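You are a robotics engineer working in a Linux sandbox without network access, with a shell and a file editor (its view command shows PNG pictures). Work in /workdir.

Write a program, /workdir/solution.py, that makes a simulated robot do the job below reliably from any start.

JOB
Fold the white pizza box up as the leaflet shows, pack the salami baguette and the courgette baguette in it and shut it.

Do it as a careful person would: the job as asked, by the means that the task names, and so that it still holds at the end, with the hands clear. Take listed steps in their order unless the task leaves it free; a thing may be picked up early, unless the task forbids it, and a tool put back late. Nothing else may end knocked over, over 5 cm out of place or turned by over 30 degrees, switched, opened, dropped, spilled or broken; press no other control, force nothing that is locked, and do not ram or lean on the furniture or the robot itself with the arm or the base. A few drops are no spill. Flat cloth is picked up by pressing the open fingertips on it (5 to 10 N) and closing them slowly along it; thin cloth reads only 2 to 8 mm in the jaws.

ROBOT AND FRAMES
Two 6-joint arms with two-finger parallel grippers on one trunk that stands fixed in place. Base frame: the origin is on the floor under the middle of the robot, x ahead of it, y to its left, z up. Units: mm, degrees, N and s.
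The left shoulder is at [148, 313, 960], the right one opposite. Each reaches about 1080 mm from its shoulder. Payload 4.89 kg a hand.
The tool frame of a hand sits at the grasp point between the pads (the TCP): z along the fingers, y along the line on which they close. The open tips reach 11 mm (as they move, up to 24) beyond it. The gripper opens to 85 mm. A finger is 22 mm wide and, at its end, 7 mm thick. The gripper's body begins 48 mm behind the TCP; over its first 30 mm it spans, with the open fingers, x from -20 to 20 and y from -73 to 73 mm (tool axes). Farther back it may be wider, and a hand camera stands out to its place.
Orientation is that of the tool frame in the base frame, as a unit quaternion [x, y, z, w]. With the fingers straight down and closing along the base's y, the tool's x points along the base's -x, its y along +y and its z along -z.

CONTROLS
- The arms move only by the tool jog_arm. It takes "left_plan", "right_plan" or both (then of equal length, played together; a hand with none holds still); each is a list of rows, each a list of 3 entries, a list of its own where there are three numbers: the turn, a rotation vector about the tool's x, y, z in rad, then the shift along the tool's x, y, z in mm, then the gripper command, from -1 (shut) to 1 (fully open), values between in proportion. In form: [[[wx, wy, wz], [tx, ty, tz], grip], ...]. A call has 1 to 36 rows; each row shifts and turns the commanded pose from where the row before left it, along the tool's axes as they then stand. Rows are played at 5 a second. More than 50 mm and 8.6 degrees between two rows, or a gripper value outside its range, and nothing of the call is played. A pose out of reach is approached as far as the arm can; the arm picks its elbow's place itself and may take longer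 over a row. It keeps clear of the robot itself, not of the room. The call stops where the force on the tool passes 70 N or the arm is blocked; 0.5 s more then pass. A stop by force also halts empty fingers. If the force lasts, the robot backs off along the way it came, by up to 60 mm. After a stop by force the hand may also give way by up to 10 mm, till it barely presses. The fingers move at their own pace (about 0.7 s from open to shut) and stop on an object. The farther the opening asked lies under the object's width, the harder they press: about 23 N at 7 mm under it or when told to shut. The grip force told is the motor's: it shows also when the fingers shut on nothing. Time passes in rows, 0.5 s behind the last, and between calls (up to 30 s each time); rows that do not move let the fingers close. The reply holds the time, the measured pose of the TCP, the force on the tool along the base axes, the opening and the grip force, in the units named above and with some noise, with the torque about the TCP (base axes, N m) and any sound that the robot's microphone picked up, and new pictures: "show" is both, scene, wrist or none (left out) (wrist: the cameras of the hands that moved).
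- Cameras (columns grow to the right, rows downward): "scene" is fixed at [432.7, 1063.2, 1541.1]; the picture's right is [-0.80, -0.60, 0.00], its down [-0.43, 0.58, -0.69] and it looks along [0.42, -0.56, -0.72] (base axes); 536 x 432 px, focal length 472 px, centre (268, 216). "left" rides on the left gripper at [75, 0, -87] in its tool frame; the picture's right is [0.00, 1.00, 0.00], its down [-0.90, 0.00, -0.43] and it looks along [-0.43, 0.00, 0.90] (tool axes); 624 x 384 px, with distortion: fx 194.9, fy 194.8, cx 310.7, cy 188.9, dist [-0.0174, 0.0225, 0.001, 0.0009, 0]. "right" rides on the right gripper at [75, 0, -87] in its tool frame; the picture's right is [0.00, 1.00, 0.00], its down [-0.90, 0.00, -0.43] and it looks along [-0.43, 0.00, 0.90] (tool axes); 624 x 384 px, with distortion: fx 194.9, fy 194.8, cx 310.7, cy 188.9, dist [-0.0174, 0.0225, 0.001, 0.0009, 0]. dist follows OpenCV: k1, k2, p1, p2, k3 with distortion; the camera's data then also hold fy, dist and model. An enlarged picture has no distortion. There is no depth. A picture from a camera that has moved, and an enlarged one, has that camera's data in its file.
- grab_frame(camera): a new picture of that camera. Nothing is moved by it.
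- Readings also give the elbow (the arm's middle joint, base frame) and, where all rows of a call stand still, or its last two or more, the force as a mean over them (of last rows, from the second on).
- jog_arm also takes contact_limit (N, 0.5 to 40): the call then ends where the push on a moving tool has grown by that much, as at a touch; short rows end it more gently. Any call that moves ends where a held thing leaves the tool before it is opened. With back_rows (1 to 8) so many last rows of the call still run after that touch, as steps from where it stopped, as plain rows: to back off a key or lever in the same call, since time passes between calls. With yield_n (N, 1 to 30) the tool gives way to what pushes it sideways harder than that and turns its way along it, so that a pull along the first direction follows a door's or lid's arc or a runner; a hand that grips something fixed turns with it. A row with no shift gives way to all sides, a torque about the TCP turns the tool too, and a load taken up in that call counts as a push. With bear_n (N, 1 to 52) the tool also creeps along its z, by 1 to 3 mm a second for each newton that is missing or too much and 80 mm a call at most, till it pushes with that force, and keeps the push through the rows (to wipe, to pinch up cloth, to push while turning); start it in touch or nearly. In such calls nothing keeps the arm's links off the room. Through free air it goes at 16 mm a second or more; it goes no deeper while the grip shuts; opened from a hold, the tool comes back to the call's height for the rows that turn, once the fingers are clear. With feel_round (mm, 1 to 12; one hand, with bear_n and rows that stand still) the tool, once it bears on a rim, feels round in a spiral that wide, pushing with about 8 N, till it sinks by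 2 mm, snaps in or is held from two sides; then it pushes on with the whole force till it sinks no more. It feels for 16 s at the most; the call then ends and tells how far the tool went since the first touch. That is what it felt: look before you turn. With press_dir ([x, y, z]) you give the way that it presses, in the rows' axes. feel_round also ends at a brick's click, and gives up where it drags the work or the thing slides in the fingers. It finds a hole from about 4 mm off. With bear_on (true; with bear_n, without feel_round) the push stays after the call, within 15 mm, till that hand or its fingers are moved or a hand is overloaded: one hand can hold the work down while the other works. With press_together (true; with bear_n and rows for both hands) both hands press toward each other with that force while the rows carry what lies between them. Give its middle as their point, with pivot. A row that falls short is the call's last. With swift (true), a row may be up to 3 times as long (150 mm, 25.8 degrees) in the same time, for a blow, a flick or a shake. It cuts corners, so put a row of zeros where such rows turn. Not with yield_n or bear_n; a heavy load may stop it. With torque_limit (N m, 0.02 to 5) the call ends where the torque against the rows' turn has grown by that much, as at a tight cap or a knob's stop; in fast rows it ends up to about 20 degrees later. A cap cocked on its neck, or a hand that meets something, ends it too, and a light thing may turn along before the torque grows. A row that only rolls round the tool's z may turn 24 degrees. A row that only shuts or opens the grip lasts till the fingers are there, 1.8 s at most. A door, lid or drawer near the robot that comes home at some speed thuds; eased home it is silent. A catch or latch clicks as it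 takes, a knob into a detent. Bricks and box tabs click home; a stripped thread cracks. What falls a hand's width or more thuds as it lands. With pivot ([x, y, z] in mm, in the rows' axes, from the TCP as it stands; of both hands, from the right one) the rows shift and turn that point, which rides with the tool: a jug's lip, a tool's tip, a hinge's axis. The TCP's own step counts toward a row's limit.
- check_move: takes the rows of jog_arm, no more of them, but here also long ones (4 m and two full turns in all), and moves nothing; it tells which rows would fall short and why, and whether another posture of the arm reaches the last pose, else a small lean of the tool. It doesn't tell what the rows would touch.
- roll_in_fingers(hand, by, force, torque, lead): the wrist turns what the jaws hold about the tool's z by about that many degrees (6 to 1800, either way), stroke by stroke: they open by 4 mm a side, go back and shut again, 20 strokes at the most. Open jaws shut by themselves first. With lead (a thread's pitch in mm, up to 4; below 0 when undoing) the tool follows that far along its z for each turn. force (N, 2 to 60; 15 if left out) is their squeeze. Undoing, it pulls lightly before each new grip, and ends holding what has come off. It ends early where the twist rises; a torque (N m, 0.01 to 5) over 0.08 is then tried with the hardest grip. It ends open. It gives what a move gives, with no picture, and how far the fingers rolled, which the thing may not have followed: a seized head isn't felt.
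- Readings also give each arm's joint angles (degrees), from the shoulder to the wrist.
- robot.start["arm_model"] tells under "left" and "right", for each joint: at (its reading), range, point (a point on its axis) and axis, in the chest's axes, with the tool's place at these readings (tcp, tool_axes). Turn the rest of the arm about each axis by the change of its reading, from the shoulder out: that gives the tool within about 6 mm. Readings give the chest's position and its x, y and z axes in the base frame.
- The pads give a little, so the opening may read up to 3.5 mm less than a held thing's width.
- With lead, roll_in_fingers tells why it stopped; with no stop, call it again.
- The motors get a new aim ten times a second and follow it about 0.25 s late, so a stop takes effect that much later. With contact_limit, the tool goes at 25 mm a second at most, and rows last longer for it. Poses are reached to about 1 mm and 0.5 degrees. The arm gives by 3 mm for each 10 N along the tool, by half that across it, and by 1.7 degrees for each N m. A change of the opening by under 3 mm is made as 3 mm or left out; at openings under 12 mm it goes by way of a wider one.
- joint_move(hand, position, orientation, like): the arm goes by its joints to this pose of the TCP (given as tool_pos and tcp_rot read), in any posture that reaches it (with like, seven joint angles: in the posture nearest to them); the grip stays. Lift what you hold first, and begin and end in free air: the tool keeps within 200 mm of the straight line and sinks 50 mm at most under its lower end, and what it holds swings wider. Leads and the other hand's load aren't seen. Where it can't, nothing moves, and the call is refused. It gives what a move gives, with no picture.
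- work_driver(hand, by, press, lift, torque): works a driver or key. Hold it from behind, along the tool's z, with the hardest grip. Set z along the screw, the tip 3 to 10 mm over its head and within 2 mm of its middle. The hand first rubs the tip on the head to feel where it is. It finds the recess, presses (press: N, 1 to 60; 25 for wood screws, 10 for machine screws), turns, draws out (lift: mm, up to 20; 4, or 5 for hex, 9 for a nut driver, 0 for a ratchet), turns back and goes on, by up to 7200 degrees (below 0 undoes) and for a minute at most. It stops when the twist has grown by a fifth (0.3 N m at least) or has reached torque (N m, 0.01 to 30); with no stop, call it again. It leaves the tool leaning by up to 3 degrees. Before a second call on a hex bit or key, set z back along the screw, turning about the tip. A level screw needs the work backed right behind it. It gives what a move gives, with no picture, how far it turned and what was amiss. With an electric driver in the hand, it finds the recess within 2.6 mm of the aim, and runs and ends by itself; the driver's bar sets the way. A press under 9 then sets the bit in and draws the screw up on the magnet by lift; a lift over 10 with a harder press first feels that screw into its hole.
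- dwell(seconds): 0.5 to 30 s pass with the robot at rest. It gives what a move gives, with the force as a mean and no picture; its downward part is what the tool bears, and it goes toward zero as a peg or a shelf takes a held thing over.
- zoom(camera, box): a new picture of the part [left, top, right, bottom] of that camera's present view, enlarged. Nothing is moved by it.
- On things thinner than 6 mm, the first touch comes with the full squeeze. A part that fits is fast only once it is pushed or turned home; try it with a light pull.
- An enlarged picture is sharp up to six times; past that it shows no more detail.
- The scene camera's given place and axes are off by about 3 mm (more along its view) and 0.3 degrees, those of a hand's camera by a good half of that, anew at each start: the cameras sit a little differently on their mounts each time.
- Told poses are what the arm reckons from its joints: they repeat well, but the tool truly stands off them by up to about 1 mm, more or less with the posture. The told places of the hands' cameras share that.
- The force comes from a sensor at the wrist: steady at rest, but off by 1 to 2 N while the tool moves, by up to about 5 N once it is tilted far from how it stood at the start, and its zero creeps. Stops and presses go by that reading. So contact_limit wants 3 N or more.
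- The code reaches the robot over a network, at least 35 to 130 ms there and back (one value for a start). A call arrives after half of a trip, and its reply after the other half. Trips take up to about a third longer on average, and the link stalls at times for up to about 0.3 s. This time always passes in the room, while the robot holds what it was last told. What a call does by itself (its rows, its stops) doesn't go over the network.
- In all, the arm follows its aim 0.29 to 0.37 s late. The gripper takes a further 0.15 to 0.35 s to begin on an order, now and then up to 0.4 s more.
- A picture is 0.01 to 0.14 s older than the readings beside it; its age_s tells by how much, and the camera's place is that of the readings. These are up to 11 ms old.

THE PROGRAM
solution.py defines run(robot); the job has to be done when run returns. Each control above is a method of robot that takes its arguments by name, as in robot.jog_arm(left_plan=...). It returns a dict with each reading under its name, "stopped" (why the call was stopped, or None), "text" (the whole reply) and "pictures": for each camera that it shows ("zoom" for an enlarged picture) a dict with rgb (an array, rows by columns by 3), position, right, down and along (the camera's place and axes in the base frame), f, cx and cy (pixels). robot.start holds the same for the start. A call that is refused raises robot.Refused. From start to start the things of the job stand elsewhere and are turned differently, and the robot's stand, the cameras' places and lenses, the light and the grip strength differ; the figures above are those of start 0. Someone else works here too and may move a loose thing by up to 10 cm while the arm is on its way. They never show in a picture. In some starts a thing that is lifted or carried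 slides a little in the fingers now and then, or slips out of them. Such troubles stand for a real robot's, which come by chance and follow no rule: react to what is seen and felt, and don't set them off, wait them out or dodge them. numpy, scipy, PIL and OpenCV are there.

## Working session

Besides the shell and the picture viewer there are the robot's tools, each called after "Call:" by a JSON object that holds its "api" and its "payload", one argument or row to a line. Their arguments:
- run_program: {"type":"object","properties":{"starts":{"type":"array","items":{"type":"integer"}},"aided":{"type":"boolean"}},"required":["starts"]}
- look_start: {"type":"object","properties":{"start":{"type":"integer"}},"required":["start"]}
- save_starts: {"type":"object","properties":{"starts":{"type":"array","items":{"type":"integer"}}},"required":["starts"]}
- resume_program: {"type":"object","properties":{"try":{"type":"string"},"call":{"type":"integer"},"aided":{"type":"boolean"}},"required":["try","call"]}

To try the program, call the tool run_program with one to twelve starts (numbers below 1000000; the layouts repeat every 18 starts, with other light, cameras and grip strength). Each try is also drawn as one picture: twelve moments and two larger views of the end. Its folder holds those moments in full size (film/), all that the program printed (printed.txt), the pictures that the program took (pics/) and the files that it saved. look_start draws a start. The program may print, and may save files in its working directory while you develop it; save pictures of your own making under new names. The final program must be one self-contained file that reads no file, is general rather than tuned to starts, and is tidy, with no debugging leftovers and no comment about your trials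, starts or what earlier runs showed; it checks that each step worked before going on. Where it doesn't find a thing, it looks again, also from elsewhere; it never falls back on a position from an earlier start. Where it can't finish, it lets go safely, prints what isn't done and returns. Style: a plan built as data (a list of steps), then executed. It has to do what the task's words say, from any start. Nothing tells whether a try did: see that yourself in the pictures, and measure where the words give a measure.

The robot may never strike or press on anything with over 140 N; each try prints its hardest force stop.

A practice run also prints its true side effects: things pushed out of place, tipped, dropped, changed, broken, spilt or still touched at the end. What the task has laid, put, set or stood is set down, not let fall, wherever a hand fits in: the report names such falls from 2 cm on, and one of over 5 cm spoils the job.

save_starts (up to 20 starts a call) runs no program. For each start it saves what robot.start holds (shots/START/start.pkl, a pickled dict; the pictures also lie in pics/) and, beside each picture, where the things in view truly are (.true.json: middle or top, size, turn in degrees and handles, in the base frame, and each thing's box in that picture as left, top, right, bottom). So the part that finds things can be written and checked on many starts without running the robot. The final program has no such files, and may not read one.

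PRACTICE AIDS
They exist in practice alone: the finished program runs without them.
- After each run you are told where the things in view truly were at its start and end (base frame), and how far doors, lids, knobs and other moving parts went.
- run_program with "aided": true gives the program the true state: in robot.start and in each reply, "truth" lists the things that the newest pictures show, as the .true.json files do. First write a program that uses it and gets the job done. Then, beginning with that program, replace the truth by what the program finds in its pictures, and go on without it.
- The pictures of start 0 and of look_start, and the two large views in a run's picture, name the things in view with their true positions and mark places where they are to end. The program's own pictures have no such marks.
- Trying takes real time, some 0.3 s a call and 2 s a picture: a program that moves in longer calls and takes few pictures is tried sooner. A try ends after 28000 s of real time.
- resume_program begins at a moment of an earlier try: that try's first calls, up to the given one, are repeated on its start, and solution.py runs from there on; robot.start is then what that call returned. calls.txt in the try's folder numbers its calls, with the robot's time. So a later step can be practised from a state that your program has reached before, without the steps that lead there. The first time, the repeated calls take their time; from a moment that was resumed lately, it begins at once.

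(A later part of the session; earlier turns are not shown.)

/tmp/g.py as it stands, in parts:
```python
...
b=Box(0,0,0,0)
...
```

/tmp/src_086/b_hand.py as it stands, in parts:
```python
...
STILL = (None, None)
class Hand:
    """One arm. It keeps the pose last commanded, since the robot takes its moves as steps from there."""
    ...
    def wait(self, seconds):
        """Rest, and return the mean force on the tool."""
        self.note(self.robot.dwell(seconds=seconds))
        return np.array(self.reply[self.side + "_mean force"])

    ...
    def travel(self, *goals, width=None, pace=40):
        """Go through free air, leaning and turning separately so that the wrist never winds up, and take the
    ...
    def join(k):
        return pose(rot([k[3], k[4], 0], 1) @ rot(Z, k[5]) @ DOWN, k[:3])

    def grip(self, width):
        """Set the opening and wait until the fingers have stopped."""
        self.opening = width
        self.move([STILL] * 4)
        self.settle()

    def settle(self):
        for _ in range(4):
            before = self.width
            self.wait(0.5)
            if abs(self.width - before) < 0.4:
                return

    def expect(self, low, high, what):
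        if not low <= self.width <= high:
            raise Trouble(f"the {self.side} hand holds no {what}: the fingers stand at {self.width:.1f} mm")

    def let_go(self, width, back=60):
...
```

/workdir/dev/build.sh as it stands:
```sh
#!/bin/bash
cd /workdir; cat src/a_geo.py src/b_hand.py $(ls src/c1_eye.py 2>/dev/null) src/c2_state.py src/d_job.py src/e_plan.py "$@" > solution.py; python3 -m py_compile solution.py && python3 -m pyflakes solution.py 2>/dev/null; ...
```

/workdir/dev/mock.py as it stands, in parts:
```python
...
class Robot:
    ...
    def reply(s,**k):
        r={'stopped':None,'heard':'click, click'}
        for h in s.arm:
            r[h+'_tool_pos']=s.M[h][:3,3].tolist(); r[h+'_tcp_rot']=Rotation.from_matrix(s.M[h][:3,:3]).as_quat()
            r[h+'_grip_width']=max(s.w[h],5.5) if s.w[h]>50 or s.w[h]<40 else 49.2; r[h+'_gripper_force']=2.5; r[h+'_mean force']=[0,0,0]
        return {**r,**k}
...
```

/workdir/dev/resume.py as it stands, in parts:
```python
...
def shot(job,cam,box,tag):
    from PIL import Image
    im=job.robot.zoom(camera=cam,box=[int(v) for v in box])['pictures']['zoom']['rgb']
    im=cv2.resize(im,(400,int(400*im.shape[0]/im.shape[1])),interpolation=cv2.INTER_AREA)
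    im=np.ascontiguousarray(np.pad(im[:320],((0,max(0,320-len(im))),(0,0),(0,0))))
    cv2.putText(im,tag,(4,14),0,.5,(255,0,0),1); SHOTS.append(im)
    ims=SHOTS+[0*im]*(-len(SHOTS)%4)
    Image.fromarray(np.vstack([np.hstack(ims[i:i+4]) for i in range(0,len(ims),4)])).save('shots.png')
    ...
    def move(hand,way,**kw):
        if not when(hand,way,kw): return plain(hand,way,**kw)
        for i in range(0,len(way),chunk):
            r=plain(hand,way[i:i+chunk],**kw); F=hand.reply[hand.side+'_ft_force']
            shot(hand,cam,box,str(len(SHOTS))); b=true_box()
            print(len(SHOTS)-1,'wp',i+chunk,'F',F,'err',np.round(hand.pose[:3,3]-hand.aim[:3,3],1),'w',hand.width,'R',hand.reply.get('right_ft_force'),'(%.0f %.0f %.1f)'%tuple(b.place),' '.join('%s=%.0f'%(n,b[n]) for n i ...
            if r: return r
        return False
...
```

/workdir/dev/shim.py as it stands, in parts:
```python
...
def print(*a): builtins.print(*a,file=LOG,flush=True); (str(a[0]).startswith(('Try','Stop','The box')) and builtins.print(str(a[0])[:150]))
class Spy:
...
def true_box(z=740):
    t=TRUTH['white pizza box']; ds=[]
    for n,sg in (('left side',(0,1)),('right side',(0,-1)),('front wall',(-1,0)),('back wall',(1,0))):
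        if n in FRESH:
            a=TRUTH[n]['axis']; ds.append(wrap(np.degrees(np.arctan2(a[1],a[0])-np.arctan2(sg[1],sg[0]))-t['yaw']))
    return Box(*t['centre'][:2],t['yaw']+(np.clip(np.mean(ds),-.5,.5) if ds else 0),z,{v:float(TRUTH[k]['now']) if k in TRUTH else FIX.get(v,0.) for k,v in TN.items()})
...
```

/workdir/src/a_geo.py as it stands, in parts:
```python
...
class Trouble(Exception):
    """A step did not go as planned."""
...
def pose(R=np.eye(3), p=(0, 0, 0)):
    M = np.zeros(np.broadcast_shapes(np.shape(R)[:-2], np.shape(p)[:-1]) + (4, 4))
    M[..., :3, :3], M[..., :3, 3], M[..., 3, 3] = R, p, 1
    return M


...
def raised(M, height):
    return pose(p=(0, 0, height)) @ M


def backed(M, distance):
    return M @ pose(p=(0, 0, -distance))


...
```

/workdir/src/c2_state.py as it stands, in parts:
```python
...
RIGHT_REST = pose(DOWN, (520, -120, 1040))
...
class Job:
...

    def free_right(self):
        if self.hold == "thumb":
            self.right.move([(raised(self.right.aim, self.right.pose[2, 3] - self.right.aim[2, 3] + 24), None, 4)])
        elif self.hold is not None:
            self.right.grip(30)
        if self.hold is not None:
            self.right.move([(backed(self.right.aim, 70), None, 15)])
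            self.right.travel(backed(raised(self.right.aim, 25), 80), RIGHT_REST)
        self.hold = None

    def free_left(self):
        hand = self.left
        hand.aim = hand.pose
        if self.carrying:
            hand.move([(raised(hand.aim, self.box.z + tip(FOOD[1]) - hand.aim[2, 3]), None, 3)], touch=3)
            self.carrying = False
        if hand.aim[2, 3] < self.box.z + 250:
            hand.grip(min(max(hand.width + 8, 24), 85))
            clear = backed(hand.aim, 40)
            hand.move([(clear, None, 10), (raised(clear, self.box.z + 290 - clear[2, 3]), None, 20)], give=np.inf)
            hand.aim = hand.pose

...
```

Call:
{"api": "resume_program", "payload": {
  "try": "097_start21614",
  "call": 464
}}

```text
start 21614: the program ran to its end; ended at 1133 s after 3 calls; force stops 0; side effects: snack box lid is still touched; picture: runs/099_start21614/film.png
truly, at the start (base frame, mm): white pizza box middle [795.0, 482.0, 741.0], turned 2.0 degrees; salami baguette middle [848.0, 166.0, 763.0], turned 134.0 degrees; white pizza box inside top [795.0, 483.0, 743.0], turned 2.0 degrees; courgette baguette middle [777.0, 109.0, 763.0], turned 126.0 degrees; white pizza box left side middle [680.0, 477.0, 741.0], turned to 0.0 degrees (shut 90.0, open 0.0); red plug middle [756.0, -58.0, 747.0], turned -81.0 degrees; white pizza box left front ear middle [685.0, 355.0, 741.0], turned to -0.0 degrees (shut 90.0, open 0.0); white pizza box left back ear middle [675.0, 597.0, 741.0], turned to 0.0 degrees (shut 90.0, open 0.0); serving board middle [813.0, 138.0, 746.0], turned 129.0 degrees; yellow plug middle [758.0, -198.0, 747.0], turned -81.0 degrees; white pizza box front wall middle [800.0, 361.0, 741.0], turned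 to -0.0 degrees (shut 90.0, open 0.0); white pizza box back wall middle [791.0, 602.0, 741.0], turned to -0.0 degrees (shut 90.0, open 0.0); white pizza box left lid wing middle [680.0, 717.0, 741.0], turned to 0.0 degrees (shut 90.0, open 0.0); white pizza box wall top middle [801.0, 334.0, 741.0], turned to -0.0 degrees (shut 90.0, open 0.0); white pizza box inner wall middle [802.0, 307.0, 741.0], turned to 0.0 degrees (shut 90.0, open 0.0); white pizza box lid middle [786.0, 718.0, 741.0], turned to 0.0 degrees (shut 90.0, open 0.0)
truly, at the end (base frame, mm): white pizza box middle [707.0, 448.0, 741.0], turned 17.0 degrees; salami baguette middle [746.0, 457.0, 754.0], turned 107.0 degrees; white pizza box inside top [706.0, 450.0, 743.0], turned 17.0 degrees; courgette baguette middle [669.0, 434.0, 754.0], turned 107.0 degrees; white pizza box lid flap middle [731.0, 368.0, 798.0], turned to 90.7 degrees (shut 90.0, open 0.0); white pizza box wall top middle [734.0, 359.0, 789.0], turned to 93.3 degrees (shut 90.0, open 0.0); white pizza box inner wall middle [733.0, 362.0, 765.0], turned to 85.8 degrees (shut 90.0, open 0.0); white pizza box front wall middle [735.0, 356.0, 766.0], turned to 89.4 degrees (shut 90.0, open 0.0); white pizza box right front ear middle [793.0, 377.0, 766.0], turned to 89.6 degrees (shut 90.0, open 0.0); white pizza box lid middle [704.0, 457.0, 803.0], turned to 84.7 degrees (shut 90.0, open 0.0); white pizza box right lid wing middle [787.0, 476.0, 785.0], turned to 96.2 degrees (shut 90.0, open 0.0); white pizza box left front ear middle [674.0, 341.0, 766.0], turned to 89.6 degrees (shut 90.0, open 0.0); white pizza box right side middle [794.0, 475.0, 766.0], turned to 89.6 degrees (shut 90.0, open 0.0); white pizza box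 left lid wing middle [624.0, 426.0, 785.0], turned to 96.3 degrees (shut 90.0, open 0.0); white pizza box left side middle [619.0, 422.0, 766.0], turned to 89.6 degrees (shut 90.0, open 0.0); white pizza box right back ear middle [741.0, 557.0, 766.0], turned to 89.4 degrees (shut 90.0, open 0.0)
truly, parts that move: white pizza box left side turns from 90 (shut) to 0 (open) degrees: 0 at the start, 0 to 147.4 on the way, 89.6 at the end; white pizza box left front ear turns from 90 (shut) to 0 (open) degrees: -0 at the start, -27.5 to 151.6 on the way, 89.6 at the end; white pizza box left back ear turns from 90 (shut) to 0 (open) degrees: 0 at the start, -27.9 to 152.1 on the way, 90.5 at the end; white pizza box front wall turns from 90 (shut) to 0 (open) degrees: -0 at the start, -1.7 to 90.5 on the way, 89.4 at the end; white pizza box back wall turns from 90 (shut) to 0 (open) degrees: -0 at the start, -0.7 to 89 on the way, 89 at the end; white pizza box left lid wing turns from 90 (shut) to 0 (open) degrees: 0 at the start, 0 to 162.5 on the way, 96.3 at the end; white pizza box wall top turns from 90 (shut) to 0 (open) degrees: -0 at the start, -0.5 to 94.6 on the way, 93.3 at the end; white pizza box inner wall turns from 90 (shut) to 0 (open) degrees: 0 at the start, -0.8 to 125.6 on the way, 85.8 at the end
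```

```bash
cd /workdir; grep -v "press 9\|press 10\|left-the-tool" runs/098*/log.txt | cut -c1-220; cat runs/099*/log.txt | cut -c1-330
```

```text
[3] t=463 (661.3 527.5 -28.8) L0.78 err 0.3 0.5 0.6 near=87 nfe=91 nbe=90 far=87 ffe=91 fbe=90 inner=47/0
   [6] STOP stopped in row 18 (left hand): the force on the tool changed by as muc
   [11] press 85.5 [-0.77, 0.13, 14.15] [-0.16, 0.21, 4.98] [571.9, 480.2, 814.6]
0 wp 3 F [0.8, 0.3, -0.4] err [ 0.7 -0.  -0.1] w 48.4 R [0.3, 0.9, 4.8] (662 528 -29.4) front=90 top=11 inner=86 near front ear=90 far front ear=90 near=88 far=87
1 wp 3 F [0.8, 1.2, 1.0] err [ 0.2  0.1 -0.8] w 0.0 R [0.8, 1.2, 1.0] (662 528 -28.9) front=89 top=10 inner=84 near front ear=90 far front ear=90 near=88 far=87
2 wp 3 F [0.6, 1.1, 3.2] err [ 0.3 -0.   0.7] w 38.4 R [0.8, 1.3, 1.1] (662 528 -29.4) front=89 top=10 inner=94 near front ear=90 far front ear=90 near=88 far=87
3 wp 6 F [1.2, -0.7, 2.9] err [0.4 0.1 0.9] w 32.0 R [0.7, 1.4, 1.2] (661 529 -28.9) front=90 top=10 inner=104 near front ear=90 far front ear=90 near=88 far=87
4 wp 9 F [0.8, 0.4, 3.2] err [ 0.4 -0.6  0.6] w 29.2 R [0.8, 1.2, 1.5] (661 529 -28.9) front=89 top=10 inner=116 near front ear=90 far front ear=90 near=88 far=87
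5 wp 12 F [0.7, 0.3, 2.8] err [0.3 0.3 0.7] w 27.6 R [0.9, 1.4, 1.4] (661 529 -28.6) front=88 top=9 inner=126 near front ear=89 far front ear=89 near=88 far=88
6 wp 15 F [2.5, 2.4, 4.5] err [0.5 0.6 1.5] w 22.0 R [0.8, 1.2, 1.3] (662 529 -28.6) front=90 top=10 inner=134 near front ear=90 far front ear=90 near=88 far=88
7 wp 18 F [2.6, 3.0, 6.1] err [0.5 0.1 2.4] w 20.8 R [0.9, 1.2, 1.2] (661 527 -28.6) front=90 top=15 inner=135 near front ear=90 far front ear=90 near=88 far=88
8 wp 21 F [0.7, 2.5, 10.3] err [0.9 0.4 3.8] w 17.2 R [1.0, 1.5, 1.2] (661 527 -28.6) front=90 top=27 inner=132 near front ear=90 far front ear=90 near=89 far=89
9 wp 24 F [1.1, 4.0, 8.7] err [1.1 0.3 3.4] w 13.7 R [0.7, 1.3, 1.2] (661 526 -28.6) front=91 top=39 inner=128 near front ear=90 far front ear=90 near=89 far=89
   [39] holds left rolled wall 10.8
   [60] heard click, click
[82] t=586 (712.1 497.5 -29.5) L0.69 err 0.1 0.5 0.4 front=90 top=90/93 inner=90/86
The box is folded, packed and shut.
[651.6 333.4 807.4] [0. 0. 0.] [-2.6, -0.5, 16.6] [-1.0, 1.4, 3.3] clock: 1124.2 | left_tool_pos: [746.9, 394.0, 825.6] | left_tcp_rot: [-0.121, 0.992, -0.039, 0.006] | left_ft_force: [-1.0, 1.4, 3.3] | left_mean force: [-0.81, 1.88, 3.32] | left_torque: [0.11, 0.05, 0.01] | left_grip_width: 85.3 | left_gripper_force: 0.1 | left
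[651.6 331.5 818.1] [  0.   -1.9 -13.3] [-1.9, -6.1, -8.1] [0.3, 2.9, 7.6] clock: 1126.3 | left_tool_pos: [747.8, 394.6, 827.4] | left_tcp_rot: [-0.12, 0.992, -0.035, 0.005] | left_ft_force: [0.3, 2.9, 7.6] | left_torque: [0.28, 0.19, -0.1] | left_grip_width: 86.1 | left_gripper_force: 1.2 | left_joint angles: [-10.6, 36.8, 0.0,
[665.5 274.2 856.1] [  0.3  -0.7 -11.2] [-2.1, -3.8, -3.4] [0.3, -0.1, 2.0] clock: 1128.1 | left_tool_pos: [747.1, 393.3, 824.0] | left_tcp_rot: [-0.121, 0.992, -0.04, 0.005] | left_ft_force: [0.3, -0.1, 2.0] | left_torque: [0.04, 0.03, -0.02] | left_grip_width: 85.3 | left_gripper_force: 0.0 | left_joint angles: [-10.7, 36.9, 0
[ 522.7 -117.4 1039.2] [0. 0. 0.] [-0.1, -1.0, -0.6] [-0.4, 0.8, 0.9] clock: 1132.9 | left_tool_pos: [747.1, 393.4, 823.7] | left_tcp_rot: [-0.121, 0.992, -0.041, 0.005] | left_ft_force: [-0.4, 0.8, 0.9] | left_torque: [-0.06, -0.01, -0.01] | left_grip_width: 85.3 | left_gripper_force: 0.0 | left_joint angles: [-10.7, 36.9, 0.0,
```

```bash
cd /workdir; python3 - <<'E'
p='src/c2_state.py'; s=open(p).read()
old=s[s.index('    def free_right(self):'):s.index('    def free_left(self):')]
new='''    def free_right(self):
        hand = self.right
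        if self.hold == "thumb":
            hand.move([(raised(hand.aim, hand.pose[2, 3] - hand.aim[2, 3] + 17), None, 4)], give=30)
        elif self.hold is not None:
            hand.grip(30)
        if self.hold is not None:
            hand.move([(backed(hand.aim, 70), None, 15), STILL], give=30)
            hand.aim = hand.pose
            hand.travel(backed(raised(hand.aim, 25), 80), RIGHT_REST)
        self.hold = None

'''
s=s.replace(old,new); open(p,'w').write(s)
E
cat > /tmp/t.py <<'E'
def run(robot):
    robot=Spy(robot); h=Hand(robot,'left'); job=type('J',(),{'robot':robot})
    for i in range(8):
        shot(job,'left',(200,100,424,280),str(i)) if i%2==0 else shot(job,'scene',(230,150,390,280),str(i)); b=true_box(); f=h.wait(0.5)
        print(i,h.width,h.reply['left_gripper_force'],f,h.reply['left_tool_pos'],'(%.0f %.0f %.1f)'%tuple(b.place),TRUTH['white pizza box']['centre'],' '.join('%s=%.0f'%(n,b[n]) for n in ('front','top','inner','near front ear','far front ear','near','far')))
E
dev/build.sh dev/shim.py dev/resume.py /tmp/t.py
```

```text
(no output)
```

Call:
{"api": "resume_program", "payload": {
  "try": "097_start987651",
  "call": 201,
  "aided": true
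}}

```text
start 987651: the program ran to its end; ended at 511 s after 16 calls; force stops 0; side effects: snack box front is still touched; snack box inner is still touched; picture: runs/100_start987651/film.png
truly, at the start (base frame, mm): white pizza box middle [799.0, 465.0, 741.0], turned -9.0 degrees; salami baguette middle [809.0, 173.0, 763.0], turned 95.0 degrees; white pizza box inside top [799.0, 466.0, 743.0], turned -9.0 degrees; courgette baguette middle [717.0, 172.0, 763.0], turned 87.0 degrees; white pizza box left side middle [685.0, 483.0, 741.0], turned to 0.0 degrees (shut 90.0, open 0.0); white pizza box left front ear middle [666.0, 362.0, 741.0], turned to -0.0 degrees (shut 90.0, open 0.0); white pizza box left back ear middle [704.0, 602.0, 741.0], turned to 0.0 degrees (shut 90.0, open 0.0)
truly, at the end (base frame, mm): white pizza box middle [661.0, 526.0, 742.0], turned -29.0 degrees; salami baguette middle [809.0, 173.0, 763.0], turned 95.0 degrees; white pizza box inside top [661.0, 527.0, 744.0], turned -29.0 degrees; courgette baguette middle [717.0, 172.0, 763.0], turned 87.0 degrees; white pizza box right front ear middle [671.0, 414.0, 766.0], turned to 90.0 degrees (shut 90.0, open 0.0); white pizza box wall top middle [615.0, 444.0, 792.0], turned to 53.5 degrees (shut 90.0, open 0.0); white pizza box inner wall middle [618.0, 448.0, 770.0], turned to 122.3 degrees (shut 90.0, open 0.0); white pizza box front wall middle [614.0, 441.0, 766.0], turned to 90.5 degrees (shut 90.0, open 0.0); white pizza box left front ear middle [561.0, 474.0, 766.0], turned to 90.0 degrees (shut 90.0, open 0.0); white pizza box right side middle [741.0, 481.0, 766.0], turned to 88.9 degrees (shut 90.0, open 0.0); white pizza box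 left side middle [580.0, 570.0, 766.0], turned to 88.9 degrees (shut 90.0, open 0.0); white pizza box right back ear middle [762.0, 576.0, 767.0], turned to 90.2 degrees (shut 90.0, open 0.0); white pizza box left back ear middle [648.0, 638.0, 767.0], turned to 90.3 degrees (shut 90.0, open 0.0); white pizza box back wall middle [719.0, 632.0, 742.0], turned to -0.5 degrees (shut 90.0, open 0.0); serving board middle [764.0, 172.0, 746.0], turned 90.0 degrees; white pizza box lid middle [774.0, 733.0, 742.0], turned to 0.0 degrees (shut 90.0, open 0.0)
truly, parts that move: white pizza box left side turns from 90 (shut) to 0 (open) degrees: 0 at the start, 0 to 88.9 on the way, 88.9 at the end; white pizza box left front ear turns from 90 (shut) to 0 (open) degrees: -0 at the start, -0 to 90.5 on the way, 90 at the end; white pizza box left back ear turns from 90 (shut) to 0 (open) degrees: 0 at the start, 0 to 90.4 on the way, 90.3 at the end; white pizza box right back ear turns from 90 (shut) to 0 (open) degrees: 90.3 at the start, 90.2 to 90.3 on the way, 90.2 at the end; white pizza box right side turns from 90 (shut) to 0 (open) degrees: 87.2 at the start, 87.2 to 88.9 on the way, 88.9 at the end; white pizza box back wall turns from 90 (shut) to 0 (open) degrees: -0.1 at the start, -1.5 to 0 on the way, -0.5 at the end; white pizza box right front ear turns from 90 (shut) to 0 (open) degrees: 89.9 at the start, 89.5 to 90.1 on the way, 90 at the end; white pizza box lid turns from 90 (shut) to 0 (open) degrees: 0.1 at the start, -0.6 to 0.1 on the way, 0 at the end
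```

```bash
cd /workdir; cut -c1-220 runs/100*/log.txt
```

```text
0 12.3 19.0 [ 2.83  3.17 10.82] [648.1, 429.8, 789.3] (661 527 -28.6) [661.0, 527.0, 743.0] front=90 top=33 inner=129 near front ear=90 far front ear=90 near=88 far=88
1 11.2 14.2 [2.62 1.63 8.47] [647.4, 429.4, 788.4] (661 527 -28.6) [661.0, 527.0, 742.0] front=91 top=45 inner=126 near front ear=90 far front ear=90 near=88 far=88
2 10.0 11.3 [2.37 0.73 7.23] [647.4, 428.9, 787.7] (661 527 -28.6) [661.0, 527.0, 742.0] front=91 top=51 inner=124 near front ear=90 far front ear=90 near=89 far=88
3 12.3 18.0 [0.32 0.41 0.8 ] [647.2, 428.3, 785.1] (661 527 -28.6) [660.0, 525.0, 742.0] front=91 top=55 inner=122 near front ear=90 far front ear=90 near=89 far=88
4 11.2 13.8 [-0.29 -0.53  1.83] [647.1, 428.1, 785.1] (660 525 -28.6) [661.0, 526.0, 742.0] front=91 top=47 inner=125 near front ear=90 far front ear=90 near=89 far=89
5 18.5 0.3 [0.42 0.05 0.46] [647.3, 428.5, 785.2] (661 526 -28.6) [659.0, 523.0, 742.0] front=91 top=52 inner=123 near front ear=90 far front ear=90 near=89 far=89
6 11.6 13.3 [ 0.82 -0.24 -1.28] [646.8, 427.8, 784.8] (659 523 -28.6) [660.0, 525.0, 742.0] front=89 top=43 inner=117 near front ear=90 far front ear=90 near=89 far=89
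7 10.8 10.3 [ 0.63 -0.58 -1.33] [646.9, 427.9, 784.8] (660 525 -28.6) [661.0, 526.0, 742.0] front=91 top=50 inner=124 near front ear=90 far front ear=90 near=89 far=89
```

```bash
cd /workdir; python3 - <<'E'
p='src/b_hand.py'; s=open(p).read()
s=s.replace('''        for _ in range(4):
            before = self.width''','''        for _ in range(10):
            before = self.width''')
s=s.replace('''        if not low <= self.width <= high:
            raise Trouble(f"the {self.side} hand holds no {what}: the fingers stand at {self.width:.1f} mm")
''','''        for _ in range(4):
            if low <= self.width <= high:
                return
            self.settle()
        raise Trouble(f"the {self.side} hand holds no {what}: the fingers stand at {self.width:.1f} mm")
''')
open(p,'w').write(s)
E
dev/build.sh dev/shim.py
```

```text
(no output)
```

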